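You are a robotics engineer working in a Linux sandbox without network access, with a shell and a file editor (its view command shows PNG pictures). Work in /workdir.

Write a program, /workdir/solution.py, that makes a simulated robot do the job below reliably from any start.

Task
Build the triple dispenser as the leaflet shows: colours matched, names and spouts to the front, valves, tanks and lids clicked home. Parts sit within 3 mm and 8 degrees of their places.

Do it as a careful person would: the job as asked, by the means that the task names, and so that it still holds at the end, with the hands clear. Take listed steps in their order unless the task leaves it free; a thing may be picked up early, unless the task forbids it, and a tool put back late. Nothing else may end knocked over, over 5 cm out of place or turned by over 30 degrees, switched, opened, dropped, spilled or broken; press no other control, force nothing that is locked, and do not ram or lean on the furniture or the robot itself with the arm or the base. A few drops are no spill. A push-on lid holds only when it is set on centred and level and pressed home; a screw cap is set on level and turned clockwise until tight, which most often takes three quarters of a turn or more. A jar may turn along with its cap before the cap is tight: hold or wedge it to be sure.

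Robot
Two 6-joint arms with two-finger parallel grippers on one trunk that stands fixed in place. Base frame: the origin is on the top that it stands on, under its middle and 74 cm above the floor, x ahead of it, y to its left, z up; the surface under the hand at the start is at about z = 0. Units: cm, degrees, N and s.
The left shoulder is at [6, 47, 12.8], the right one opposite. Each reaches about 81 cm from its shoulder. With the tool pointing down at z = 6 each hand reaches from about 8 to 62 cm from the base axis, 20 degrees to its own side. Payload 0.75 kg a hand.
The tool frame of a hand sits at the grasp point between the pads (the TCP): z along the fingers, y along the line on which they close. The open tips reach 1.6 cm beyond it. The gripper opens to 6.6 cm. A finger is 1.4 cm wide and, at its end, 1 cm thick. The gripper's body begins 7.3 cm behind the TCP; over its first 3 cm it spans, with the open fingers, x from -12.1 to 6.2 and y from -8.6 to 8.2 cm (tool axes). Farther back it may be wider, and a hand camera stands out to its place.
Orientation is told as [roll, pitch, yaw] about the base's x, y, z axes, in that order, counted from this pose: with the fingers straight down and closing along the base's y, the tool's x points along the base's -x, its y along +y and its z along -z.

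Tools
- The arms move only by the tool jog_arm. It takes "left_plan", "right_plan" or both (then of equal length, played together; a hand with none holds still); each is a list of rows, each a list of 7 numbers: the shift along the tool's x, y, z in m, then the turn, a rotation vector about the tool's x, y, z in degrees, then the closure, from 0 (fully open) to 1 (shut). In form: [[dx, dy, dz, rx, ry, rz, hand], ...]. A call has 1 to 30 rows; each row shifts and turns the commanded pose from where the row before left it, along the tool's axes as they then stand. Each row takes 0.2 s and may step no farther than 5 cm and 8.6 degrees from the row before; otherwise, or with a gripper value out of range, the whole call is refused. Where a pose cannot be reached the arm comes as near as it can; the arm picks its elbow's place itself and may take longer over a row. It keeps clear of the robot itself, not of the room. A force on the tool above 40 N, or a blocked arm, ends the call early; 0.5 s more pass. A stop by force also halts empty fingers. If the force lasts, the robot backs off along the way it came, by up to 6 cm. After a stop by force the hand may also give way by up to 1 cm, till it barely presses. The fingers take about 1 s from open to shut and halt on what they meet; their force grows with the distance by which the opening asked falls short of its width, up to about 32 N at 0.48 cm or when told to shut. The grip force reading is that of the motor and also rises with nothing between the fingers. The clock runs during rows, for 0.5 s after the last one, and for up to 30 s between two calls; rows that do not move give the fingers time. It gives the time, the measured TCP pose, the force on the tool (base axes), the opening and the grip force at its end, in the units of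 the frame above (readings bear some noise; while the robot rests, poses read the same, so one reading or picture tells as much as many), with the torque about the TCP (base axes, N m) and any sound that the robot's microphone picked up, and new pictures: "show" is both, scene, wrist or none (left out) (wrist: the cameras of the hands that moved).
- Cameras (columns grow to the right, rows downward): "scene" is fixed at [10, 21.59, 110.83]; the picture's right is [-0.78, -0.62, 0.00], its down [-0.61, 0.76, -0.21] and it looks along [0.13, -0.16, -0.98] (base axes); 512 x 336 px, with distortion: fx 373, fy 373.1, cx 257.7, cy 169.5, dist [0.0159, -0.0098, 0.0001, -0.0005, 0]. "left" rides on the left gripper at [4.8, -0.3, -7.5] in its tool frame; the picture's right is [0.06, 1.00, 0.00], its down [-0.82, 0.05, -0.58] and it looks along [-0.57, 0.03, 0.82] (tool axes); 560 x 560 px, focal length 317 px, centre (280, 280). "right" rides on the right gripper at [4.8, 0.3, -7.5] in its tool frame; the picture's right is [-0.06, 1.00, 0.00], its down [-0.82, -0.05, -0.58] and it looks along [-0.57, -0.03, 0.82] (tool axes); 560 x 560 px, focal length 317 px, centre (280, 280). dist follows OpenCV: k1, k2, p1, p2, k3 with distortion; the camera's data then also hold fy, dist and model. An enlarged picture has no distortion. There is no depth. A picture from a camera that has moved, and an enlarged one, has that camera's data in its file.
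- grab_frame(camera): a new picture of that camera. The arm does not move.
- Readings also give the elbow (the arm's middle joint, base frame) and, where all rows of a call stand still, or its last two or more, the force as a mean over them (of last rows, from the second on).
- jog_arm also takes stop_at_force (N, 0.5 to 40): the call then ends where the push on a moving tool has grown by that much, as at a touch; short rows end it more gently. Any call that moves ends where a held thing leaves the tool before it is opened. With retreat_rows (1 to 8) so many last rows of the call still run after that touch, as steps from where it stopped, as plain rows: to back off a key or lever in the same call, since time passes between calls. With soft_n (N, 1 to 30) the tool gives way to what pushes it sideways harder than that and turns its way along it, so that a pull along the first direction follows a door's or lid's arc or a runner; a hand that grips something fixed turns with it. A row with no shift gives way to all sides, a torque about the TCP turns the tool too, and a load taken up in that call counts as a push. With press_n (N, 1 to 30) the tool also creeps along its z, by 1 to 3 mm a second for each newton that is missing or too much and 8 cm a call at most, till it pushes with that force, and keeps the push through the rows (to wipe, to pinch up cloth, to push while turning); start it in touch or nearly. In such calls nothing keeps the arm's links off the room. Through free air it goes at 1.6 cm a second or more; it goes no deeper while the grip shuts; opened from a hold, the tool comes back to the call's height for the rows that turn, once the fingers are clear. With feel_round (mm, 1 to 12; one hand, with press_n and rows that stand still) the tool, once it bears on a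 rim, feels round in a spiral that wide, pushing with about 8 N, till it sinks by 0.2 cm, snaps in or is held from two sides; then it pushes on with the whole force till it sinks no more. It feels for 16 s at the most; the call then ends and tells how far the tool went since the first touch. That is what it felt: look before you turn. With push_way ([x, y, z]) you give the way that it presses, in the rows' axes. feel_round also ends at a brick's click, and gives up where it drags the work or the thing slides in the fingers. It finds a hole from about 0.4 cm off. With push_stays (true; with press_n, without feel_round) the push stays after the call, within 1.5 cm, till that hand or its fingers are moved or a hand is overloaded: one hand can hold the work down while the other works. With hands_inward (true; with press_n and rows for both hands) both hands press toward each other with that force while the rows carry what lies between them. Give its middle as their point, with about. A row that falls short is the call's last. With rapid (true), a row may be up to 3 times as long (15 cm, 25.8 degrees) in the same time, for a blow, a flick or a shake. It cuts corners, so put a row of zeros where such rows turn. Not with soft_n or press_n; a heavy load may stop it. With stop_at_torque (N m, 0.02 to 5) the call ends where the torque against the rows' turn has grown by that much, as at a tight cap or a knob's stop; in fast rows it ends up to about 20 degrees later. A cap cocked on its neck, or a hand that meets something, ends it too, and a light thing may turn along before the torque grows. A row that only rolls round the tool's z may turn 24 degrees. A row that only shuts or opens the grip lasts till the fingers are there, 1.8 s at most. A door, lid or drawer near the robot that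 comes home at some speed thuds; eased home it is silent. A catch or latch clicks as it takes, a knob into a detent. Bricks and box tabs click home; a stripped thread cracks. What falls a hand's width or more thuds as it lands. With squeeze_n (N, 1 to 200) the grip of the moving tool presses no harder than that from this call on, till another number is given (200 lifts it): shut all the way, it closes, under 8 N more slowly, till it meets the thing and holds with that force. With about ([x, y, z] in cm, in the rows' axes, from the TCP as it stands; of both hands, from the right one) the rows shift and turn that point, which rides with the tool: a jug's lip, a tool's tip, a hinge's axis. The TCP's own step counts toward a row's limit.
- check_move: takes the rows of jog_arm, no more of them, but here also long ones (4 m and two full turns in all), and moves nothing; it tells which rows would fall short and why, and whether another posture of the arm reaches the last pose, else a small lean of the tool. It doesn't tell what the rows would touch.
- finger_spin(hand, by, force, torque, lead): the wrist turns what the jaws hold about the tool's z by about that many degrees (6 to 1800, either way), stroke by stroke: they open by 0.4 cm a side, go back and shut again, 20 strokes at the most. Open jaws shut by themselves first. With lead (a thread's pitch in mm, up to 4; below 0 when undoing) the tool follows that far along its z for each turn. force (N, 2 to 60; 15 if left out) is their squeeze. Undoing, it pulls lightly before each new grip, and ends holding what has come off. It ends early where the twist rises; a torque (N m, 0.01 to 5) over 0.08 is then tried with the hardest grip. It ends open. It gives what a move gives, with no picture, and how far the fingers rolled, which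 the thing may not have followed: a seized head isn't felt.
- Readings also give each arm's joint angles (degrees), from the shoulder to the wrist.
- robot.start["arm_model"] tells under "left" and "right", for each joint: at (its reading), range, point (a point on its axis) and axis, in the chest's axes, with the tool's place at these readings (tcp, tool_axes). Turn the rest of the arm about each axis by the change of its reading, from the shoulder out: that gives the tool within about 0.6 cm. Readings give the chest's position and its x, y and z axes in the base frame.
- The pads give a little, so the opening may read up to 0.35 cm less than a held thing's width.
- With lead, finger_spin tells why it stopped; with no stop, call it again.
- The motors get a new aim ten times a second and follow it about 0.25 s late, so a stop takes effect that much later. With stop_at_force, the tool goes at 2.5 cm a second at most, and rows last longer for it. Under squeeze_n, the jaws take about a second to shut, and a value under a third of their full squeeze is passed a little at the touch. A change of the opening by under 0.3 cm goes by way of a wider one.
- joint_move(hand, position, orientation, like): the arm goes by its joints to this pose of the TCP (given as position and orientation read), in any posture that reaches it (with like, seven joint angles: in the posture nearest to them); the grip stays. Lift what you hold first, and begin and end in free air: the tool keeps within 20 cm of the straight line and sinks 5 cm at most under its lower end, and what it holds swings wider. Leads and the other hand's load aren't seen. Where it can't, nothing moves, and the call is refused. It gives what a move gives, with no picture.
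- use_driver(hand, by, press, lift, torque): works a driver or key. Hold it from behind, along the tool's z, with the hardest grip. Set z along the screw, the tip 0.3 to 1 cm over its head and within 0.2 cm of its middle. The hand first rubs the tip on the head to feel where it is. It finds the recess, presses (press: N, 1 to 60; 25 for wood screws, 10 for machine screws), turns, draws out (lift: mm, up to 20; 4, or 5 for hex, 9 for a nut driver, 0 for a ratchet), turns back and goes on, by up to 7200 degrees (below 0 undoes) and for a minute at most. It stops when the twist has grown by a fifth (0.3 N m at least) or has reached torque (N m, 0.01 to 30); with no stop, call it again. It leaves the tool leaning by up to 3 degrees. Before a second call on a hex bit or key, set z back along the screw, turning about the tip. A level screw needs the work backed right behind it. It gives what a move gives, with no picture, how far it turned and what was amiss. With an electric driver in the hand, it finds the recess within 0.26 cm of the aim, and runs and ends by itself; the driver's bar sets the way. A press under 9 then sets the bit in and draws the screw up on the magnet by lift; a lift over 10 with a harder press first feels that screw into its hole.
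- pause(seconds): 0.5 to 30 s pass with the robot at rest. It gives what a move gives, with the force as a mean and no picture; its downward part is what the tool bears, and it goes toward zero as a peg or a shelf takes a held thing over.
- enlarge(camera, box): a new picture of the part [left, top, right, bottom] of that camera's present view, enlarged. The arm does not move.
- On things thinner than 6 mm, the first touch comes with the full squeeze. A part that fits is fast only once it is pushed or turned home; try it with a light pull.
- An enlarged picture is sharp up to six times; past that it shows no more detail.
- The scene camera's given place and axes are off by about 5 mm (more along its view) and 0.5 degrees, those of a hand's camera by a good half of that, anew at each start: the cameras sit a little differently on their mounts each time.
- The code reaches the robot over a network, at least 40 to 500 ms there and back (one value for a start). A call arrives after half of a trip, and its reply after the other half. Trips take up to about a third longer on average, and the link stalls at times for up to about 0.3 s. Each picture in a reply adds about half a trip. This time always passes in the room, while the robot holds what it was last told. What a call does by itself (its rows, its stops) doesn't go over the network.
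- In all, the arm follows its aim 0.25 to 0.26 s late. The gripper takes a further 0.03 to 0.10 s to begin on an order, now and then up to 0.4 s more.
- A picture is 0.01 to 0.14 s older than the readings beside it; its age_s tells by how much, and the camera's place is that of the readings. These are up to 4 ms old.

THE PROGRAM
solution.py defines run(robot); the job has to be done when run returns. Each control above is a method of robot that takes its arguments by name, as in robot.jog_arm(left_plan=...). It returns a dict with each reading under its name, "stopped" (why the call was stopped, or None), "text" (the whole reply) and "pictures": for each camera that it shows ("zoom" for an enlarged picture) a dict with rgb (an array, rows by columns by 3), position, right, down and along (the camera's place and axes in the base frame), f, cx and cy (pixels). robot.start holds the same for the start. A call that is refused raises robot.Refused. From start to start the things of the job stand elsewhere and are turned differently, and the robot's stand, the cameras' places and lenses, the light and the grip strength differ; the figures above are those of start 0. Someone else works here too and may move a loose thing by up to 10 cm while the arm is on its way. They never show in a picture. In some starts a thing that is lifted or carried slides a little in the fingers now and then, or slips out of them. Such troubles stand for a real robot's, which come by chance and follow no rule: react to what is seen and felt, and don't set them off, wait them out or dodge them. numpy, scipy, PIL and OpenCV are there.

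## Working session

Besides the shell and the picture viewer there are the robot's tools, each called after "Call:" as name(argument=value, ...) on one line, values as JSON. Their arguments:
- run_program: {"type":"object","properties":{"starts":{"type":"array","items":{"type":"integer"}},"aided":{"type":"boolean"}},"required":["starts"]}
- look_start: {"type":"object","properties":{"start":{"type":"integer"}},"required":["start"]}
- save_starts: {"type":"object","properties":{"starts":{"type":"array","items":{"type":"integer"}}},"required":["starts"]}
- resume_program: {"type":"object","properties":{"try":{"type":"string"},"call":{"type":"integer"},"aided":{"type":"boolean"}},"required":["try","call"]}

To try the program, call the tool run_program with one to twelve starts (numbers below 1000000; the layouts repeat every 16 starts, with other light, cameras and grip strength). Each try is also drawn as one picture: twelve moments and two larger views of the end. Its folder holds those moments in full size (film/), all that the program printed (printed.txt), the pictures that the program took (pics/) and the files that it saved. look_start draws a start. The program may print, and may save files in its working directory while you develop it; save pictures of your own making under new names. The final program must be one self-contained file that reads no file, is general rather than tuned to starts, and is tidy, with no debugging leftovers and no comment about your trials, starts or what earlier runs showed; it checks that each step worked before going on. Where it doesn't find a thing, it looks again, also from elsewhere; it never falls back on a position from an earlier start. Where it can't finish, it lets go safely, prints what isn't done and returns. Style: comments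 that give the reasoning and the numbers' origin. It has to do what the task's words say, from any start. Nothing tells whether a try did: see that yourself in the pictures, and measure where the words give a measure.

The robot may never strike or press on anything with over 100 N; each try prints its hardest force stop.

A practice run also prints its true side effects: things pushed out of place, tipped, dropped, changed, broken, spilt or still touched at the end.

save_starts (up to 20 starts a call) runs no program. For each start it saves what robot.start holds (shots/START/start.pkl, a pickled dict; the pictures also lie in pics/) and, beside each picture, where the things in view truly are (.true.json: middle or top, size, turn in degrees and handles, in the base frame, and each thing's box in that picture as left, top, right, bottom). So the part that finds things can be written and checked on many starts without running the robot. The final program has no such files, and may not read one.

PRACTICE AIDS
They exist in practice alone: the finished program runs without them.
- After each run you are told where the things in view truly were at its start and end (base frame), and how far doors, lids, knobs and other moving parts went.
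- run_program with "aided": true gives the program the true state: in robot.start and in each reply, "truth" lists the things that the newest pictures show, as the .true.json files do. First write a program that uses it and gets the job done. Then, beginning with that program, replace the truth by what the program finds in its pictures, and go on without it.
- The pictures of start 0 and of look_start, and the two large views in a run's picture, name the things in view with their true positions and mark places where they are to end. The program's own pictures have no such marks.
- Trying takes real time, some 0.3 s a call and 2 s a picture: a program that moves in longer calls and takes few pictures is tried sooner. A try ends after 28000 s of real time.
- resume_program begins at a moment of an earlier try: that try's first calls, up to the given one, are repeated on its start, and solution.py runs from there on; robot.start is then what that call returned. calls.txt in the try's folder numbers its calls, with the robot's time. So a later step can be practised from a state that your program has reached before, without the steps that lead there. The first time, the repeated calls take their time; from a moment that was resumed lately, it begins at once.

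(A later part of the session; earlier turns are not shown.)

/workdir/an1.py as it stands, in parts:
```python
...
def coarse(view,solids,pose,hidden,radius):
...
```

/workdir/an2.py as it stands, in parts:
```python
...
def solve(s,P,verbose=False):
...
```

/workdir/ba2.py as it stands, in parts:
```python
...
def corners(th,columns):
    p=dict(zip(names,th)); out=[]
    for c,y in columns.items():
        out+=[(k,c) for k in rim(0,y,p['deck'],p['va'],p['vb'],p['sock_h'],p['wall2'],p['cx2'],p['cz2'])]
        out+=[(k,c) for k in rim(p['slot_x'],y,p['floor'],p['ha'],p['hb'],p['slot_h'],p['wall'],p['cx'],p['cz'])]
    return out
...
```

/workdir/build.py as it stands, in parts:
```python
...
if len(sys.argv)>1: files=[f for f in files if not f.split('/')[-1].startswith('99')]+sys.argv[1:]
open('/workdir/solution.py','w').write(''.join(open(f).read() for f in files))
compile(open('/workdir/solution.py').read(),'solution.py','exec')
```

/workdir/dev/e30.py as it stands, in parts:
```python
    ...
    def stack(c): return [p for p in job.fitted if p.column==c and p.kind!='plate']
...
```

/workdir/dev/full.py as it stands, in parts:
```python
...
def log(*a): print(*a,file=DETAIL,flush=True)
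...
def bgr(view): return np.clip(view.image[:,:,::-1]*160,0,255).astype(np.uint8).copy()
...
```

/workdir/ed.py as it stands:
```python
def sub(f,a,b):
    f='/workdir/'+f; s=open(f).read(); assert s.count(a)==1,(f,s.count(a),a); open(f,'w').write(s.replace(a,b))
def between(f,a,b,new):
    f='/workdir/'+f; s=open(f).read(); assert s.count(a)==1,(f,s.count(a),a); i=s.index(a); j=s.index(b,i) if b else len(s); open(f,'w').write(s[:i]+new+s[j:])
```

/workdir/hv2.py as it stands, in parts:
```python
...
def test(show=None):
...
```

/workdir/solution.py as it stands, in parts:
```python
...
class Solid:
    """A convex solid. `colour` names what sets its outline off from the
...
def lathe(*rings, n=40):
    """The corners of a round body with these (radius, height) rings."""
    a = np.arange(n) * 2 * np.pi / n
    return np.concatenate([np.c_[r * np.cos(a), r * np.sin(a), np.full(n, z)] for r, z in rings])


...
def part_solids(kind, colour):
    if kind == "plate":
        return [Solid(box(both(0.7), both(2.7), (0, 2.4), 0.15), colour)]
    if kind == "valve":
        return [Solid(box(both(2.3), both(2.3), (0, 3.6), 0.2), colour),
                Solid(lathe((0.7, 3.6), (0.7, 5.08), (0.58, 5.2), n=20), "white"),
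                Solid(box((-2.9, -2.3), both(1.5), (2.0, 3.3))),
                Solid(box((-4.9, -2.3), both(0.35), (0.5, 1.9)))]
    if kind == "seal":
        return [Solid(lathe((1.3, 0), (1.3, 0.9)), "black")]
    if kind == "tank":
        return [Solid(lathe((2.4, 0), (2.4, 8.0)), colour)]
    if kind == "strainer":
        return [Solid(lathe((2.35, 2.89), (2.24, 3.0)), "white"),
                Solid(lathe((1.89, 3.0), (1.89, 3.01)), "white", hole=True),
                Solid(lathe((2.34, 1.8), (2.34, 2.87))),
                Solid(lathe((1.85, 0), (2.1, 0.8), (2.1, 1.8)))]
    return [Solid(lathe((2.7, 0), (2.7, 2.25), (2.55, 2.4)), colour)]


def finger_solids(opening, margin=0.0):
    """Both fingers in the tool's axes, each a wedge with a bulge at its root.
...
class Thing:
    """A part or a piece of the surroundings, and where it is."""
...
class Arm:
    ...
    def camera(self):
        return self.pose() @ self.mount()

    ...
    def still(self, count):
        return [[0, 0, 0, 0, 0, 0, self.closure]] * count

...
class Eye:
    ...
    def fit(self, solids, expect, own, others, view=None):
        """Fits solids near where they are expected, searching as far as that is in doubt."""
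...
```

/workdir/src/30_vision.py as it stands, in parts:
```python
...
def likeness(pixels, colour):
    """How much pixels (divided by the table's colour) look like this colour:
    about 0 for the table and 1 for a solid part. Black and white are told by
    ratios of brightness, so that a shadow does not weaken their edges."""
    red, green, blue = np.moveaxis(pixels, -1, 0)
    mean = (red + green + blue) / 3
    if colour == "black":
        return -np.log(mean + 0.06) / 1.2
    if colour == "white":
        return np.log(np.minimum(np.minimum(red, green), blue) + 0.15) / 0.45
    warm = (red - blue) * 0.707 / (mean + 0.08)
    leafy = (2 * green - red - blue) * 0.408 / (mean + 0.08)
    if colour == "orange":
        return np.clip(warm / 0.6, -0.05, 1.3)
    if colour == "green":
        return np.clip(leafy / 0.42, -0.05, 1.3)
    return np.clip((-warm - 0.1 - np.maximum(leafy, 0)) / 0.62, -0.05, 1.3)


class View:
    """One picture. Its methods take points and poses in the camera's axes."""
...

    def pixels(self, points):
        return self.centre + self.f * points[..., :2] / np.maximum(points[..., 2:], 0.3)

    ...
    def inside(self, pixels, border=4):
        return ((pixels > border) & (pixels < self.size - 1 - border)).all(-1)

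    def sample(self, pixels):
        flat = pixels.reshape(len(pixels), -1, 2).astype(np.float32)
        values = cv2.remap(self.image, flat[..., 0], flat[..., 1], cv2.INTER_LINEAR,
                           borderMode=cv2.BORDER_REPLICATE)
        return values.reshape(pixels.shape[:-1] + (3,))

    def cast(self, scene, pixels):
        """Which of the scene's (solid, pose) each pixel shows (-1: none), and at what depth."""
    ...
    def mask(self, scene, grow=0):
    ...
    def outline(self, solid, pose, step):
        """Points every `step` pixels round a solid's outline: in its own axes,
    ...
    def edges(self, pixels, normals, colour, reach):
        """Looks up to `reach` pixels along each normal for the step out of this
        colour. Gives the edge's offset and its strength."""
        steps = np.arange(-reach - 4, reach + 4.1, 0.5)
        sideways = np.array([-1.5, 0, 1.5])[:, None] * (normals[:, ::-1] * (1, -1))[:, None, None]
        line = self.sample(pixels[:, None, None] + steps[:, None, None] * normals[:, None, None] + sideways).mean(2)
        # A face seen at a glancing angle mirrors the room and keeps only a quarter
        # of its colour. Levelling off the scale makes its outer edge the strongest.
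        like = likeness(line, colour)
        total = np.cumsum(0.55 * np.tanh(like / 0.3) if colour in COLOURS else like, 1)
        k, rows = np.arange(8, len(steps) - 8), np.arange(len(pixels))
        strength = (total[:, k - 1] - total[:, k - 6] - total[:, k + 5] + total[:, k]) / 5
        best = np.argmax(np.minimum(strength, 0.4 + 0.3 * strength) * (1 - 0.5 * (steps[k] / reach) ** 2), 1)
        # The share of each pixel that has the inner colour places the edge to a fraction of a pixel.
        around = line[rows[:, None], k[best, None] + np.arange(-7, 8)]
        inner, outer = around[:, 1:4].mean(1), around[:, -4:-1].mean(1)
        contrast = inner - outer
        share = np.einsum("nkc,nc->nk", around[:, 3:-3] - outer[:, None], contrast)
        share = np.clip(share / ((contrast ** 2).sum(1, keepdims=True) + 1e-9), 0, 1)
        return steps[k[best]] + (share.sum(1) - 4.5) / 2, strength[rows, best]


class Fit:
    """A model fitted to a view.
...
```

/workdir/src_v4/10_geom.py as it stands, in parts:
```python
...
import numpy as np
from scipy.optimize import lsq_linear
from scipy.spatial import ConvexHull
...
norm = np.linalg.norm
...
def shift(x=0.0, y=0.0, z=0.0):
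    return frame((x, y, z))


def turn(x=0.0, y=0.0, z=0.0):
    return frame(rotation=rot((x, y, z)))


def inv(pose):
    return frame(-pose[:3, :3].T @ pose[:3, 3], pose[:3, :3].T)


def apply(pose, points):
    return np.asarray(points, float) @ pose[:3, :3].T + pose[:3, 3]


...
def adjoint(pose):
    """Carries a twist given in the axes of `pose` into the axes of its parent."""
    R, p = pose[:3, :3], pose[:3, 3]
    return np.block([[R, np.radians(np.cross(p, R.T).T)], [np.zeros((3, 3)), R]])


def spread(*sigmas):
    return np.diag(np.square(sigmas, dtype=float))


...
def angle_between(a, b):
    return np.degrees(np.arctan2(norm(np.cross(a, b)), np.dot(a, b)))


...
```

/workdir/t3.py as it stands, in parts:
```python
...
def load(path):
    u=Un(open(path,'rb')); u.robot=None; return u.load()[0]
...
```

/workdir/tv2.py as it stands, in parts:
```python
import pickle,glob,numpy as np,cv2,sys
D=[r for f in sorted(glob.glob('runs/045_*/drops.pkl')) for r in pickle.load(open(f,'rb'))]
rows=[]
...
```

View /workdir/v/m.png

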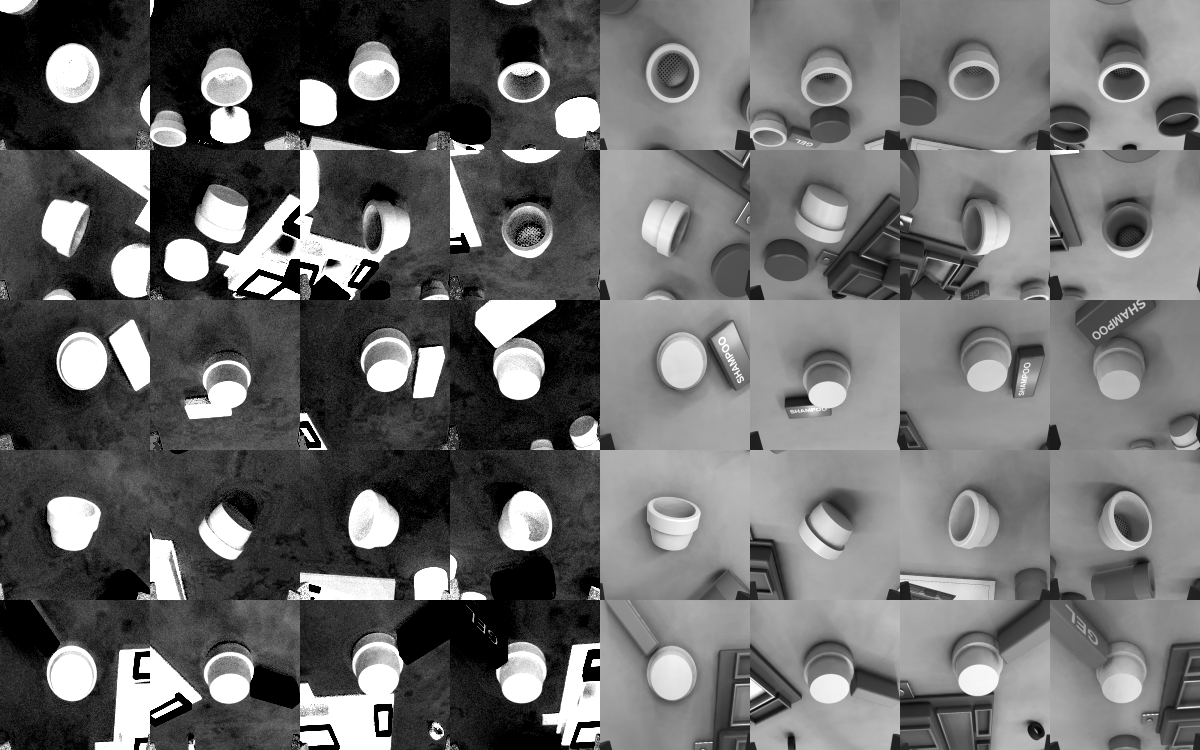

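```bash
cd /workdir && cat > src/55_fallen.py <<'E'


# ---------------------------------------------------------------------------
# Parts that have fallen may lie any way up and on top of anything. Their
# poses are found from several pictures together.
# ---------------------------------------------------------------------------

@functools.cache
def whole_solids(kind, colour):
    """A strainer that is not upright does not show its bright rim, but all of it is paler than the table."""
    solids = part_solids(kind, colour)
    if kind == "strainer":
        return [Solid(np.r_[solids[0].corners, solids[2].corners], "pale"), Solid(solids[3].corners, "pale")]
    return solids


@functools.cache
def attitudes(kind):
    """Rotations about 22 degrees apart that give all of a kind's outlines."""
    k = np.arange(90)
    leans, bearings = np.degrees(np.arccos(1 - k / 45 - 1 / 90)), 137.5 * k     # a spiral covers a sphere evenly
    return [turn(z=bearing) @ turn(y=lean) @ turn(z=spin) for lean, bearing in zip(leans, bearings)
            for spin in np.arange(0, {"plate": 180, "valve": 90}.get(kind, 1), 22.5) if lean < 90 or kind == "strainer"]


class Shot:
    """An enlarged picture, kept with the camera's pose and the known things in it. `votes` is a
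    coarse copy: 1 where it shows the colour sought, -1 where not, 0 where a known thing has that colour."""

    def __init__(self, view, camera, others, colour):
        self.view, self.camera, self.others, self.coarse = view, camera, others, view.shrunk(8)
        pixels = np.argwhere(np.ones(self.coarse.size[::-1]))[:, ::-1].astype(float)
        self.depth = self.coarse.cast(others, pixels)[1].reshape(self.coarse.size[::-1])
        self.votes = patches(self.coarse, colour, others)

    def see(self, solids, pose):
        return [(solid, inv(self.camera) @ pose) for solid in solids]

    def vote(self, points):
        """The votes for these points being part of it; none for those that are hidden."""
        seen = apply(inv(self.camera), points)
        pixels = self.coarse.pixels(seen)
        columns, rows = np.moveaxis(np.round(pixels).astype(int).clip(0, self.coarse.size - 1), -1, 0)
        return self.votes[rows, columns] * (self.depth[rows, columns] > seen[..., 2] - 0.5) * self.coarse.inside(pixels, 0)

    def match(self, solids, pose, middle):
        """How well an outline fits within 5 pixels of this pose, from -1 to 1, and the ray to its middle there."""
        shape, seen = self.coarse.mask(self.see(solids, pose)).astype(np.float32), apply(inv(self.camera) @ pose, middle)
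        pattern = shape - 0.8 * (cv2.dilate(shape, np.ones((5, 5))) - shape)
        votes = cv2.copyMakeBorder(self.votes * (self.depth > seen[2] - 1), *[5] * 4, cv2.BORDER_CONSTANT)
        _, score, _, place = cv2.minMaxLoc(cv2.matchTemplate(votes, pattern, cv2.TM_CCORR))
        ray = self.camera[:3, :3] @ self.coarse.rays(self.coarse.pixels(seen) + place - 5)
        return score / (np.abs(pattern).sum() + 1), ray / norm(ray)

    def show(self, part, pose, points, facing=None):
        """The colours at those of these points of a part that nothing hides, or None if that is under half of them."""
        seen = apply(inv(self.camera) @ pose, points)
        pixels, way = self.view.pixels(seen), self.camera[:3, 3] - apply(pose, points[0])
        depth = self.view.cast(self.see(part.solids[:1], pose) + self.others, pixels)[1]
        pixels = pixels[self.view.inside(pixels) & (depth > seen[:, 2] - 0.3)]
        slanting = facing is not None and angle_between(pose[:3, :3] @ facing, way) > 70
        return None if slanting or len(pixels) < len(points) / 2 else self.view.sample(pixels[:, None])[:, 0]


def patches(view, colour, others):
    """1 where a view shows a colour, -1 where not, and 0 where one of these (solid, pose) would."""
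    alike = {"pale": ("white", None), "black": ("black", "fingers")}.get(colour, (colour,))
    votes = np.where(likeness(view.image, colour) > (1.0 if colour == "black" else 0.3), 1, -1).astype(np.float32)
    return votes * ~view.mask([(solid, pose) for solid, pose in others if solid.colour in alike], grow=1)


def find_middle(shots, part, near):
    """The place near a point that most pictures vote for."""
    steps = np.arange(-5, 5.1, 0.4)
    grid = np.stack(np.meshgrid(steps, steps, steps, indexing="ij"), -1) + near
    votes = sum(shot.vote(grid) for shot in shots) * (grid[..., 2] > 0) - len(shots) * (grid[..., 2] <= 0)
    return grid.reshape(-1, 3)[gaussian_filter(votes, np.ptp(part.corners, axis=0).mean() / 2, mode="nearest").argmax()]


def find_outline(shots, part, near):
    """The pose at which a part's outline fits all these pictures best, and a score that is near 1 for a clear fit."""
    solids = whole_solids(part.kind, part.colour)
    drawn = [solid for solid in solids if solid.colour == solids[0].colour]
    middle = np.concatenate([solid.corners for solid in drawn]).mean(0)

    def place(pose):
        """Moves a pose to where the rays from all cameras meet."""
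        scores, rays = zip(*(shot.match(drawn, pose, middle) for shot in shots))
        across = [np.eye(3) - np.outer(ray, ray) for ray in rays]
        point = np.linalg.solve(sum(across), sum(a @ shot.camera[:3, 3] for a, shot in zip(across, shots)))
        return np.mean(scores), shift(*point - apply(pose, middle)) @ pose

    def refine(pose):
        carry, fits = adjoint(shift(*middle)), []
        for doubt, reaches in ((1, (10, 6, 4)), (0.3, (4, 3))):
            cov = carry @ spread(*np.multiply((0.3, 0.3, 0.3, 10, 10, 10), doubt)) @ carry.T
            for shot in shots:
                # Each camera's own place is in doubt by about 1 mm.
                fits.append(Fit(shot.view, drawn, inv(shot.camera) @ pose, cov + spread(0.1, 0.1, 0.1, 0.3, 0.3, 0.3),
                                shot.others, reaches, step=9))
                pose, cov = shot.camera @ fits[-1].pose, fits[-1].cov
        fits = fits[len(shots):]
        return (place(pose)[0] + sum(fit.hits for fit in fits) / (sum(fit.seen for fit in fits) + 1)) / 2, pose

    start = shift(*find_middle(shots, part, near))
    tries = sorted((place(start @ attitude @ shift(*-middle)) for attitude in attitudes(part.kind)), key=lambda t: -t[0])
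    return max((refine(pose) for _, pose in tries[:4]), key=lambda t: t[0])


def disc(radius, z):
    return np.concatenate([lathe((r, z), n=16) for r in np.linspace(0.2, 1, 5) * radius])


def marks(shot, part, pose):
    """How well a picture agrees with a pose in what the outline does not tell: each mark counts up to 1 for or against."""
    def share(points, test, middle, facing=None):
        colours = shot.show(part, pose, np.array(points), facing)
        return 0.0 if colours is None else float(np.clip(test(colours) / middle - 1, -1, 1))

    def uneven(colours):
        return np.log(colours.mean(1) + 0.05).std()

    def lettered(colours):
        # White letters lift the colour's weakest channel well above that of the bare face.
        return (colours.min(1) > 1.5 * np.percentile(colours.min(1), 20) + 0.03).mean()

    if part.kind in ("lid", "strainer"):
        # The hollow end is shaded unevenly, the closed one is not.
        top, sign = part.corners[:, 2].max(), 1 if part.kind == "strainer" else -1
        return sign * (share(disc(1.75, top), uneven, 0.06, (0, 0, 1)) - share(disc(1.75, 0), uneven, 0.06, (0, 0, -1)))
    if part.kind == "tank":
        # An opaque band runs round it from 0.3 to 2.1 cm up.
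        bearing = np.arctan2(*apply(inv(pose), shot.camera[:3, 3])[1::-1]) + np.linspace(-0.7, 0.7, 12)
        foot, top = (shot.show(part, pose, np.array([(2.4 * np.cos(a), 2.4 * np.sin(a), z + up) for a in bearing for up in (0, 0.4, 0.8)]))
                     for z in (0.8, 6.4))
        depth = [np.median(np.ptp(colours, axis=1) / colours.mean(1)) for colours in (foot, top) if colours is not None]
        return float(np.clip(np.log(depth[0] / depth[1]) / 0.2, -1, 1)) if len(depth) == 2 else 0.0
    if part.kind == "plate":
        # The letters stand above the middle, clear of the slot's rim.
        def face(x, low, high):
            return share([(x, y, z) for y in np.linspace(-1.6, 1.6, 50) for z in np.linspace(low, high, 6)], lettered, 0.07, (x, 0, 0))

        return face(-0.7, 1.1, 1.9) - face(0.7, 1.1, 1.9) + face(-0.7, 1.5, 1.9) - face(-0.7, 0.5, 0.9)
    if part.kind == "valve":
        def grey(colours):
            return (likeness(colours, part.colour) < 0.2).mean()

        stub = share(np.r_[disc(0.45, 5.1), disc(0.45, 4.4)], lambda colours: (likeness(colours, "pale") > 0.3).mean(), 0.5)
        bar = [(-2.85, y, z) for y in np.linspace(-1.3, 1.3, 12) for z in (2.3, 2.65, 3)]
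        spout = [(x, y, 1.4) for x in np.linspace(-4.5, -2.6, 14) for y in (-0.25, 0, 0.25)]
        # Polished metal mirrors light and dark in streaks.
        return stub + sum(share(points, lambda colours: uneven(colours) * grey(colours), 0.15) for points in (bar, spout))
    return 0.0


def find_pose(shots, part, near):
    """Gives the best pose, its outline's score, and by how much its marks lead those of any other pose with that outline."""
    score, pose = find_outline(shots, part, near)
    middle = shift(z=np.ptp(whole_solids(part.kind, part.colour)[0].corners[:, 2]) / 2 if part.kind != "strainer" else 1.5)
    twins = [pose @ middle @ turn(x=flip) @ turn(z=spin) @ inv(middle)
             for flip in (0, 180) for spin in range(0, 360, {"plate": 180, "valve": 90}.get(part.kind, 360))]
    # Other things being equal, it is upright.
    scores = np.array([sum(marks(shot, part, twin) for shot in shots) + 0.01 * twin[2, 2] for twin in twins])
    return twins[scores.argmax()], score, scores.max() - np.sort(scores)[-2]
E
cat > e.py <<'E'
from ed import *
sub('src/10_geom.py','from scipy.optimize','from scipy.ndimage import gaussian_filter\nfrom scipy.optimize')
sub('src/30_vision.py','''    if colour == "orange":''','''    if colour == "pale":
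        # Unlike the beige table, it is neutral; the dark base and the blue parts are much bluer still.
        return np.clip(-warm / 0.07, -0.05, 1) * np.clip(3 + 10 * warm, 0, 1) * np.clip(5 * mean - 2.5, 0, 1) * (leafy < 0.12)
    if colour == "orange":''')
sub('src/30_vision.py','''    def pixels(self, points):''','''    def shrunk(self, factor):
        picture = {"rgb": cv2.resize(self.image, None, fx=1 / factor, fy=1 / factor, interpolation=cv2.INTER_AREA),
                   "f": self.f / factor, "cx": (self.centre[0] + 0.5) / factor, "cy": (self.centre[1] + 0.5) / factor}
        return View(picture, 1)

    def pixels(self, points):''')
E
python3 e.py; python3 build.py dev/full.py
cat > fv.py <<'E'
import sys,glob,pickle
exec(open('/workdir/solution.py').read())
tiles=[]; n=-1; args=sys.argv[1:]
for f in sorted(glob.glob('runs/045_*/drops.pkl')):
    done=[]
    for r in pickle.load(open(f,'rb')):
        n+=1
        if n in (51,52): continue
        t=r['truth']; part=Thing(r['kind'],r['colour'],np.eye(4))
        if args and r['kind'] not in args and str(n) not in args:
            done.append(Thing(r['kind'],r['colour'],np.eye(4),[Solid(lathe((2.6,-1.5),(2.6,1.5),n=10)+t['centre'],'white' if r['kind']=='strainer' else r['colour'])] if r['kind']!='seal' else None)); continue
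        known=[Thing(k,c,p,[Solid(*s) for s in ss]) for k,c,p,ss in r['known'] if k!='junk']+done
        shots=[]; col=whole_solids(part.kind,part.colour)[0].colour; t0=time.time()
        for s in r['shots'][:3+('4' in args or 1)]:
            v=View(dict(rgb=s['image'],f=s['f'],cx=s['centre'][0]+.5,cy=s['centre'][1]+.5),100.)
            others=[(so,inv(s['camera'])@th.pose) for th in known for so in th.solids]+[(so,s['fingers']) for so in finger_solids(6.6,.12)]
            shots.append(Shot(v,s['camera'],others,col))
        pose,score,lead=find_pose(shots,part,np.array(t['centre'])+np.random.RandomState(n).uniform(-1.5,1.5,3))
        part.pose=pose; done.append(part)
        c=apply(pose,(part.corners.min(0)+part.corners.max(0))/2); tilt=angle_between(pose[:3,2],(0,0,1))
        bad=norm(c-t['centre'])>.6 or (abs(tilt-t['tilt'])>6 and r['kind']!='seal')
        print(n,part,'score %.2f lead %.1f'%(score,lead),'tilt %.0f/%d'%(tilt,t['tilt']),c-t['centre'],'low %.2f'%apply(pose,part.corners)[:,2].min(),'%.1fs'%(time.time()-t0),'BAD'*bool(bad))
        if bad or args:
            row=[]
            for s in shots:
                im=bgr(s.view)
                for so in part.solids: cv2.polylines(im,[(cv2.convexHull(s.view.pixels(apply(inv(s.camera)@pose,so.corners)).astype(np.float32))).astype(np.int32)],True,(0,0,255),2)
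                row.append(cv2.resize(im,(150,150),interpolation=cv2.INTER_AREA))
            row+=[cv2.cvtColor(cv2.resize(((s.votes+1)*127).astype(np.uint8),(150,150)),cv2.COLOR_GRAY2BGR) for s in shots]
            while len(row)<8: row.append(row[0]*0)
            im=np.hstack(row); cv2.putText(im,str(n),(2,14),0,.5,(0,255,255),1); tiles.append(im)
if tiles: cv2.imwrite('v/m.png',np.vstack(tiles))
E
python3 fv.py
```

```text
0 green lid score 0.94 lead 6.1 tilt 0/0 [ 0.30 -0.14 -0.03] low -0.05 4.1s 
1 blue valve score 0.13 lead 0.0 tilt 78/0 [-5.47  7.27  1.78] low 0.56 4.7s BAD
2 orange valve score 0.64 lead 4.7 tilt 66/66 [ 0.25  0.07 -0.04] low 0.76 5.3s 
3 blue lid score 0.93 lead 7.8 tilt 180/180 [ 0.05 -0.03  0.24] low 0.22 3.6s 
4 blue plate score 0.68 lead 0.0 tilt 90/90 [ 0.21 -0.04  0.21] low 0.13 3.1s 
5 orange plate score 0.73 lead 10.0 tilt 85/90 [0.20 0.30 0.16] low 0.05 3.4s 
6 seal score 0.12 lead 0.0 tilt 66/180 [ 6.39 -2.63  0.37] low -0.50 1.4s BAD
7 green tank score 0.85 lead 8.0 tilt 90/90 [0.08 0.05 0.17] low 0.17 2.1s 
8 blue tank score 0.82 lead 8.0 tilt 90/90 [0.23 0.28 0.02] low 0.01 2.0s 
9 green valve score 0.63 lead 2.3 tilt 0/0 [ 0.43  0.10 -0.06] low -0.08 3.4s 
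10 strainer score 0.40 lead 6.0 tilt 52/0 [-0.09  0.06  0.93] low 0.05 3.7s BAD
11 orange valve score 0.59 lead 4.9 tilt 144/145 [-0.55 -0.68  0.13] low 0.97 4.6s BAD
12 seal score 0.48 lead 0.0 tilt 31/0 [-0.81 -0.63  0.19] low -0.36 2.8s BAD
13 blue valve score 0.67 lead 4.1 tilt 2/0 [-0.03 -0.51  0.13] low 0.07 3.8s 
14 orange tank score 0.79 lead 8.0 tilt 90/90 [ 0.00 -0.44  0.07] low 0.07 2.1s 
15 blue tank score 0.85 lead 8.0 tilt 90/90 [-0.10 -0.42  0.10] low 0.09 1.9s 
16 strainer score 0.38 lead 8.0 tilt 14/0 [-1.10 -0.35  1.78] low 1.37 2.0s BAD
17 green tank score 0.85 lead 8.0 tilt 90/90 [-0.22 -0.65  0.13] low 0.12 2.1s BAD
18 strainer score 0.50 lead 4.0 tilt 73/73 [-0.90 -0.29  0.22] low 0.21 2.3s BAD
19 orange plate score 0.49 lead 5.0 tilt 97/90 [-0.40 -0.72 -0.42] low -0.78 3.5s BAD
20 green plate score 0.64 lead 1.7 tilt 89/90 [-1.03 -0.11 -0.05] low -0.13 3.3s BAD
21 blue plate score 0.67 lead 0.0 tilt 82/98 [-0.17 -0.37  0.18] low 1.01 3.4s BAD
22 strainer score 0.51 lead 6.0 tilt 67/180 [-0.90 -0.12 -0.22] low -1.01 2.1s BAD
23 orange lid score 0.93 lead 5.4 tilt 1/0 [-0.95 -0.84  0.27] low 0.22 1.7s BAD
24 green lid score 0.69 lead 8.0 tilt 166/180 [-0.35 -0.29  0.37] low -0.20 1.9s BAD
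25 blue lid score 0.89 lead 8.0 tilt 161/161 [-0.42 -0.33  0.29] low 0.22 2.0s BAD
26 strainer score 0.41 lead 4.0 tilt 61/0 [0.02 0.00 0.72] low -0.12 2.2s BAD
27 green valve score 0.58 lead 0.8 tilt 16/16 [ 2.76  0.74 -0.76] low 0.61 2.8s BAD
28 green plate score 0.76 lead 7.6 tilt 89/90 [-0.31 -0.44 -0.07] low -0.11 2.8s 
29 green tank score 0.86 lead 4.0 tilt 0/0 [0.40 0.06 0.04] low 0.03 2.1s 
30 blue lid score 0.93 lead 4.5 tilt 1/0 [-0.01 -0.42  0.07] low 0.05 2.5s 
31 seal score 0.67 lead 0.0 tilt 90/90 [ 0.21 -0.22  0.27] low 1.07 1.9s 
32 green lid score 0.92 lead 8.0 tilt 180/180 [ 0.11 -0.25  0.31] low 0.29 2.2s 
33 blue valve score 0.66 lead 1.6 tilt 90/90 [ 0.39 -0.23  0.14] low 0.10 3.1s 
34 blue plate score 0.80 lead 4.0 tilt 180/180 [ 0.02 -0.28 -0.05] low -0.06 3.3s 
35 orange plate score 0.77 lead 12.4 tilt 76/88 [ 0.16 -0.28  0.37] low 1.00 4.0s BAD
36 strainer score 0.39 lead 8.0 tilt 12/0 [-0.13 -0.47  1.86] low 1.51 2.2s BAD
37 orange valve score 0.76 lead 0.2 tilt 90/90 [ 1.17  0.98 -1.19] low -2.49 2.9s BAD
38 blue tank score 0.87 lead 8.0 tilt 90/90 [ 1.01 -0.26  0.12] low 0.10 2.0s BAD
39 blue lid score 0.93 lead 8.0 tilt 179/180 [-0.66 -0.54  0.29] low 0.26 2.4s BAD
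40 green valve score 0.80 lead 1.8 tilt 90/90 [ 0.38 -0.12 -0.12] low -0.16 3.8s 
41 orange tank score 0.84 lead 7.5 tilt 90/90 [ 0.27 -0.03  0.11] low 0.08 2.9s 
42 seal score 0.67 lead 0.0 tilt 90/90 [0.20 0.01 0.12] low 0.12 2.7s 
43 green lid score 0.94 lead 5.3 tilt 1/0 [-0.35 -0.66  0.13] low 0.09 2.6s BAD
44 green plate score 0.71 lead 10.9 tilt 97/90 [-0.34 -0.42  0.05] low -0.09 4.9s BAD
45 strainer score 0.76 lead 6.0 tilt 74/73 [ 0.18 -0.02  0.05] low 0.04 3.4s 
46 blue plate score 0.70 lead 0.0 tilt 87/90 [-0.53 -0.14  0.03] low -0.07 4.6s 
47 seal score 0.72 lead 0.0 tilt 15/15 [ 0.03 -0.09  0.19] low 3.02 2.8s 
48 strainer score 0.52 lead 6.0 tilt 62/180 [-0.21 -0.18  0.04] low -0.80 3.5s BAD
49 strainer score 0.39 lead 6.0 tilt 52/0 [-0.08  0.19  0.90] low 0.02 3.3s BAD
50 orange valve score 0.70 lead 2.6 tilt 1/0 [ 0.20 -0.15  0.12] low 0.10 4.3s 
53 blue valve score 0.71 lead 0.0 tilt 49/0 [ 3.85 -6.61 -0.68] low -2.17 3.9s BAD
```

```bash
cd /workdir && sed -i "s/norm(c-t\['centre'\])>.6/norm(c-t['centre'])>1.3/; s/if n in (51,52)/if n in (1,51,52)/" fv.py && python3 fv.py 6 12 10 16 22 48 27 37 53 35 19
```

```text
6 seal score 0.12 lead 0.0 tilt 66/180 [ 6.39 -2.63  0.37] low -0.50 2.1s BAD
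10 strainer score 0.40 lead 6.0 tilt 52/0 [-0.09  0.06  0.93] low 0.05 3.3s BAD
12 seal score 0.48 lead 0.0 tilt 31/0 [-0.81 -0.63  0.19] low -0.36 2.3s 
16 strainer score 0.38 lead 8.0 tilt 14/0 [-1.10 -0.35  1.78] low 1.37 2.9s BAD
19 orange plate score 0.52 lead 0.8 tilt 45/90 [-0.37 -0.58 -0.23] low -0.32 4.1s BAD
22 strainer score 0.53 lead 2.0 tilt 71/180 [-1.17 -0.04  0.09] low -0.64 2.0s BAD
27 green valve score 0.58 lead 0.8 tilt 16/16 [ 2.76  0.74 -0.76] low 0.61 4.4s BAD
35 orange plate score 0.77 lead 12.4 tilt 76/88 [ 0.16 -0.28  0.37] low 1.00 4.8s BAD
37 orange valve score 0.76 lead 0.2 tilt 90/90 [ 1.17  0.98 -1.19] low -2.49 3.7s BAD
48 strainer score 0.52 lead 6.0 tilt 62/180 [-0.21 -0.18  0.04] low -0.80 3.1s BAD
53 blue valve score 0.71 lead 0.0 tilt 49/0 [ 3.85 -6.61 -0.68] low -2.17 2.8s BAD
```

View /workdir/v/m.png

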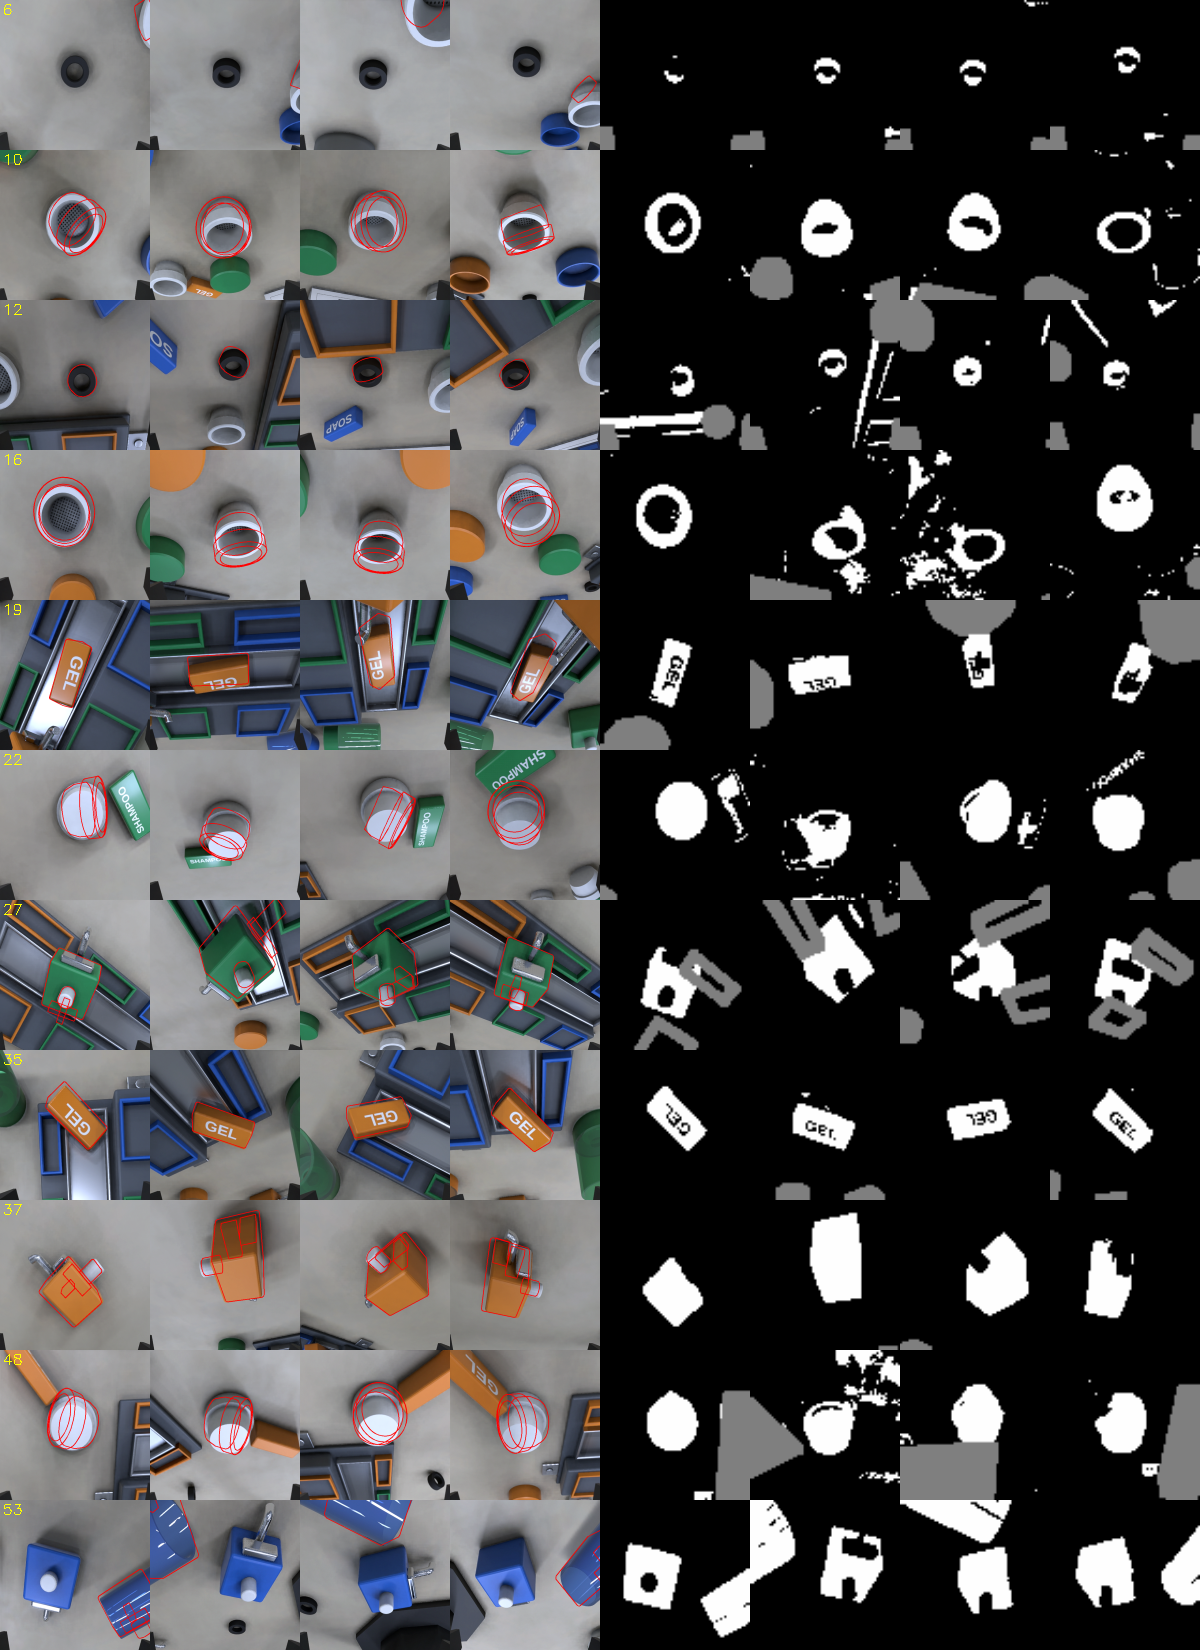

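```bash
cd /workdir && cat > e.py <<'E'
from ed import *
F='src/55_fallen.py'
between(F,'@functools.cache\ndef whole_solids','class Shot:','''# The turns in which each kind comes to rest on a table, its heading aside.
RESTING = {"plate": ((0, 0, 0), (0, 90, 0), (90, 0, 0)), "valve": ((0, 0, 0), (0, 90, 0)), "strainer": ((0, 0, 0), (0, 73, 0), (0, 180, 0))}
RESTING = collections.defaultdict(lambda: ((0, 0, 0), (0, 90, 0)), RESTING)


@functools.cache
def whole_solids(kind, colour):
    """What is fitted to find a part. A strainer has little colour, so each of its faces is set off by its shade."""
    if kind != "strainer":
        return part_solids(kind, colour)[:1]
    faces = [((2.35, 1.8), (2.35, 2.9)), ((1.85, 0.02), (2.1, 0.8), (2.1, 1.8)), ((2.3, 2.9), (2.3, 3.0)),
             ((1.89, 3.0), (1.89, 3.02)), ((1.85, 0), (1.85, 0.02))]
    return [Solid(lathe(*rings), f"shade {k}") for k, rings in enumerate(faces)]


@functools.cache
def attitudes(kind, resting):
    """Rotations about 20 degrees apart that give all of a kind's outlines, or those of it at rest on a table."""
    spins = np.arange(0, {"plate": 180, "valve": 90}.get(kind, 1), 18)
    if resting:
        return [turn(z=yaw) @ turn(*rest) for rest in RESTING[kind] for yaw in (range(0, 360, 18) if sum(rest) % 180 else spins)]
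    k = np.arange(100)
    leans, bearings = np.degrees(np.arccos(0.99 - k / 50)), 137.5 * k     # a spiral that covers a sphere evenly
    return [turn(z=bearing) @ turn(y=lean) @ turn(z=spin) for lean, bearing in zip(leans, bearings)
            for spin in spins if lean < 90 or kind == "strainer"]


''')
between(F,'def patches(','def find_middle','''def patches(view, colour, others):
    """1 where a view shows a colour, -1 where not, and 0 where one of these (solid, pose) would."""
    like = likeness(view.image, "pale" if colour == "white" else colour)
    # The base is nearly as dark as a seal.
    shows = like > (0.55 + 0.5 * view.mask(others) if colour == "black" else 0.3)
    unknown = ~view.mask([(solid, pose) for solid, pose in others if solid.colour == colour], grow=1)
    return np.where(binary_fill_holes(shows & unknown), 1, -1.0 * unknown).astype(np.float32)


''')
between(F,'def find_outline','def disc','''def find_outline(shots, part, near):
    """The pose at which a part's outline fits all these pictures best, and a score that is near 1 for a clear fit."""
    solids = whole_solids(part.kind, part.colour)
    corners = np.concatenate([solid.corners for solid in solids])
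    middle = np.array([0, 0, corners[:, 2].max() / 2])

    def place(pose, resting):
        """Moves a pose to where the rays from all cameras meet."""
        scores, rays = zip(*(shot.match(solids, pose, middle) for shot in shots))
        across = [np.eye(3) - np.outer(ray, ray) for ray in rays]
        point = np.linalg.solve(sum(across), sum(a @ shot.camera[:3, 3] for a, shot in zip(across, shots)))
        pose = shift(*point - apply(pose, middle)) @ pose
        return np.mean(scores), shift(z=-apply(pose, corners)[:, 2].min() * resting) @ pose

    def refine(pose, resting):
        for doubt, reaches in ((1, (10, 6, 4)), (0.3, (4, 3))):
            # Turns are about its middle, in the robot's axes.
            carry, fits = adjoint(inv(pose) @ shift(*apply(pose, middle))), []
            sigmas = (0.3, 0.3, 0.15, 1, 1, 10) if resting else (0.3, 0.3, 0.3, 10, 10, 10)
            cov = carry @ spread(*np.multiply(sigmas, doubt)) @ carry.T
            for shot in shots:
                # Each camera's own place is in doubt by about 1 mm.
                fits.append(Fit(shot.view, solids, inv(shot.camera) @ pose, cov + spread(0.1, 0.1, 0.1, 0.3, 0.3, 0.3),
                                shot.others, reaches, step=9))
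                pose, cov = shot.camera @ fits[-1].pose, fits[-1].cov
        support, lowest = sum(fit.hits for fit in fits) / (sum(fit.seen for fit in fits) + 1), apply(pose, corners)[:, 2].min()
        # A fit that is free to turn always gains a little, so rest on the table gets a start.
        return support + 0.5 * place(pose, False)[0] - 0.5 + 0.06 * (resting and lowest < 0.5) + 0.3 * min(lowest + 0.4, 0), pose

    start, results = shift(*find_middle(shots, part, near)), []
    for resting in (True, False):
        tries = [place(start @ attitude @ shift(*-middle), resting) for attitude in attitudes(part.kind, resting)]
        tries.sort(key=lambda t: -t[0])
        results += [refine(pose, resting) for _, pose in tries[:22 if resting and part.kind == "strainer" else 3]]
    return max(results, key=lambda t: t[0])


''')
between(F,'        stub = share(','    return 0.0\n\n\ndef find_pose','''        # The stub and the push bar hide the faces behind them. The spout mirrors light and dark in streaks.
        bar = [(-2.3, y, z) for y in np.linspace(-1.2, 1.2, 12) for z in (2.4, 2.65, 2.9)]
        spout = [(x, y, 1.4) for x in np.linspace(-4.5, -2.9, 14) for y in (-0.25, 0, 0.25)]
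        return (share(disc(0.6, 3.6), grey, 0.4, (0, 0, 1)) - share(disc(0.6, 0), grey, 0.4, (0, 0, -1)) + share(bar, grey, 0.3, (-1, 0, 0))
                - share(np.multiply(bar, (-1, 1, 1)), grey, 0.3, (1, 0, 0)) + 0.5 * share(spout, lambda c: uneven(c) * grey(c), 0.15))
''')
between(F,'    middle = shift(z=np.ptp','    # Other things being','''    middle = shift(z=3.6 / 2 if part.kind == "valve" else part.corners[:, 2].max() / 2)
    twins = [pose @ middle @ turn(x=flip) @ turn(z=spin) @ inv(middle)
             for flip in (0, 180) for spin in range(0, 360, {"plate": 180, "valve": 90}.get(part.kind, 360))]
''')
sub(F,'''    scores = np.array([sum(marks(shot, part, twin) for shot in shots) + 0.01 * twin[2, 2] for twin in twins])''','''    scores = np.array([sum(marks(shot, part, twin) for shot in shots) + 0.01 * twin[2, 2]
                       - 9 * (apply(twin, part.corners)[:, 2].min() < -1) for twin in twins])''')
sub('src/10_geom.py','import gaussian_filter','import binary_fill_holes, gaussian_filter')
sub('src/30_vision.py','''    if colour == "white":
        return''','''    if colour.startswith("shade"):
        return np.log(mean + 0.06) / 0.35
    if colour == "white":
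        return''')
sub('src/30_vision.py','''        best = np.argmax(np.minimum''','''        strength = np.abs(strength) if colour.startswith("shade") else strength
        best = np.argmax(np.minimum''')
sub('fv.py','col=whole_solids(part.kind,part.colour)[0].colour','col=part.colour')
sub('fv.py',"n in (1,51,52)","n in (1,51,52,53)")
sub('fv.py',"        print(n,part","        if bad or args or score<.5 or lead<1 or abs(tilt-t['tilt'])%180>3: print(n,part")
sub('fv.py',"        if bad or args:","        print(end='%.2f '%score)\n        if bad or args:")
E
python3 e.py; python3 build.py dev/full.py; python3 fv.py
```

```text
1.00 2 orange valve score 0.46 lead 3.4 tilt 66/66 [ 0.25  0.07 -0.04] low 0.76 7.3s 
0.46 0.99 4 blue plate score 0.58 lead 0.0 tilt 86/90 [ 0.22 -0.03  0.20] low 0.10 8.7s 
0.58 5 orange plate score 0.59 lead 0.0 tilt 46/90 [ 0.53 -0.09  0.75] low 0.17 9.7s BAD
0.59 6 seal score 0.92 lead 0.0 tilt 1/180 [ 0.16 -0.05  0.22] low 0.24 4.0s 
0.92 0.89 0.85 9 green valve score 0.50 lead 3.0 tilt 1/0 [ 0.28 -0.03  0.15] low 0.13 6.5s 
0.50 0.53 11 orange valve score 0.36 lead 1.5 tilt 144/145 [-0.55 -0.68  0.12] low 0.97 8.7s 
0.36 12 seal score 0.97 lead 0.0 tilt 1/0 [-0.54 -0.68  0.18] low 0.20 4.8s 
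0.97 13 blue valve score 0.32 lead 1.6 tilt 1/0 [ 0.39 -0.63 -0.00] low -0.04 8.1s 
0.32 0.69 0.87 0.56 0.91 18 strainer score 0.35 lead 4.0 tilt 72/73 [-1.02 -0.32  0.15] low 0.13 27.9s 
0.35 0.56 0.57 21 blue plate score 0.51 lead 0.0 tilt 82/98 [-0.17 -0.37  0.18] low 1.01 8.9s BAD
0.51 22 strainer score 0.44 lead 5.1 tilt 0/180 [-0.65 -0.28  0.14] low 0.14 25.5s BAD
0.44 0.97 0.98 0.88 0.82 27 green valve score 0.47 lead 2.8 tilt 16/16 [ 0.35  0.10 -0.06] low 0.77 8.3s 
0.47 0.80 0.94 0.99 31 seal score 0.61 lead 0.0 tilt 90/90 [ 0.21 -0.21  0.27] low 1.07 5.2s 
0.61 0.98 0.55 0.79 0.74 0.67 0.68 0.93 0.98 0.72 0.85 42 seal score 0.78 lead 0.0 tilt 90/90 [0.20 0.01 0.12] low 0.12 4.4s 
0.78 1.00 44 green plate score 0.56 lead 10.4 tilt 96/90 [-0.34 -0.43  0.04] low -0.07 7.4s 
0.56 0.71 46 blue plate score 0.53 lead 0.0 tilt 90/90 [-0.55 -0.16 -0.05] low -0.07 8.2s 
0.53 47 seal score 0.58 lead 0.0 tilt 19/15 [ 0.01 -0.10  0.22] low 2.96 4.2s 
0.58 48 strainer score 0.50 lead 5.6 tilt 2/180 [ 0.07 -0.35  0.06] low 0.01 28.3s BAD
0.50 0.59 0.60 
```

```bash
cd /workdir && python3 fv.py 5 4 13 22 48 10 44 18
```

```text
4 blue plate score 0.58 lead 0.0 tilt 86/90 [ 0.22 -0.03  0.20] low 0.10 8.4s 
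0.58 5 orange plate score 0.59 lead 8.2 tilt 89/90 [0.20 0.29 0.15] low 0.11 7.9s 
0.59 10 strainer score 0.53 lead 8.0 tilt 0/0 [0.20 0.15 0.22] low 0.20 15.1s 
0.53 13 blue valve score 0.32 lead 1.6 tilt 1/0 [ 0.39 -0.63 -0.00] low -0.04 3.3s 
0.32 18 strainer score 0.35 lead 4.0 tilt 72/73 [-1.02 -0.32  0.15] low 0.13 12.6s 
0.35 22 strainer score 0.42 lead 3.8 tilt 1/180 [-0.83 -0.26  0.21] low 0.18 13.2s BAD
0.42 44 green plate score 0.56 lead 10.4 tilt 96/90 [-0.34 -0.43  0.04] low -0.07 7.7s 
0.56 48 strainer score 0.50 lead 5.6 tilt 2/180 [ 0.07 -0.35  0.06] low 0.01 20.7s BAD
0.50 
```

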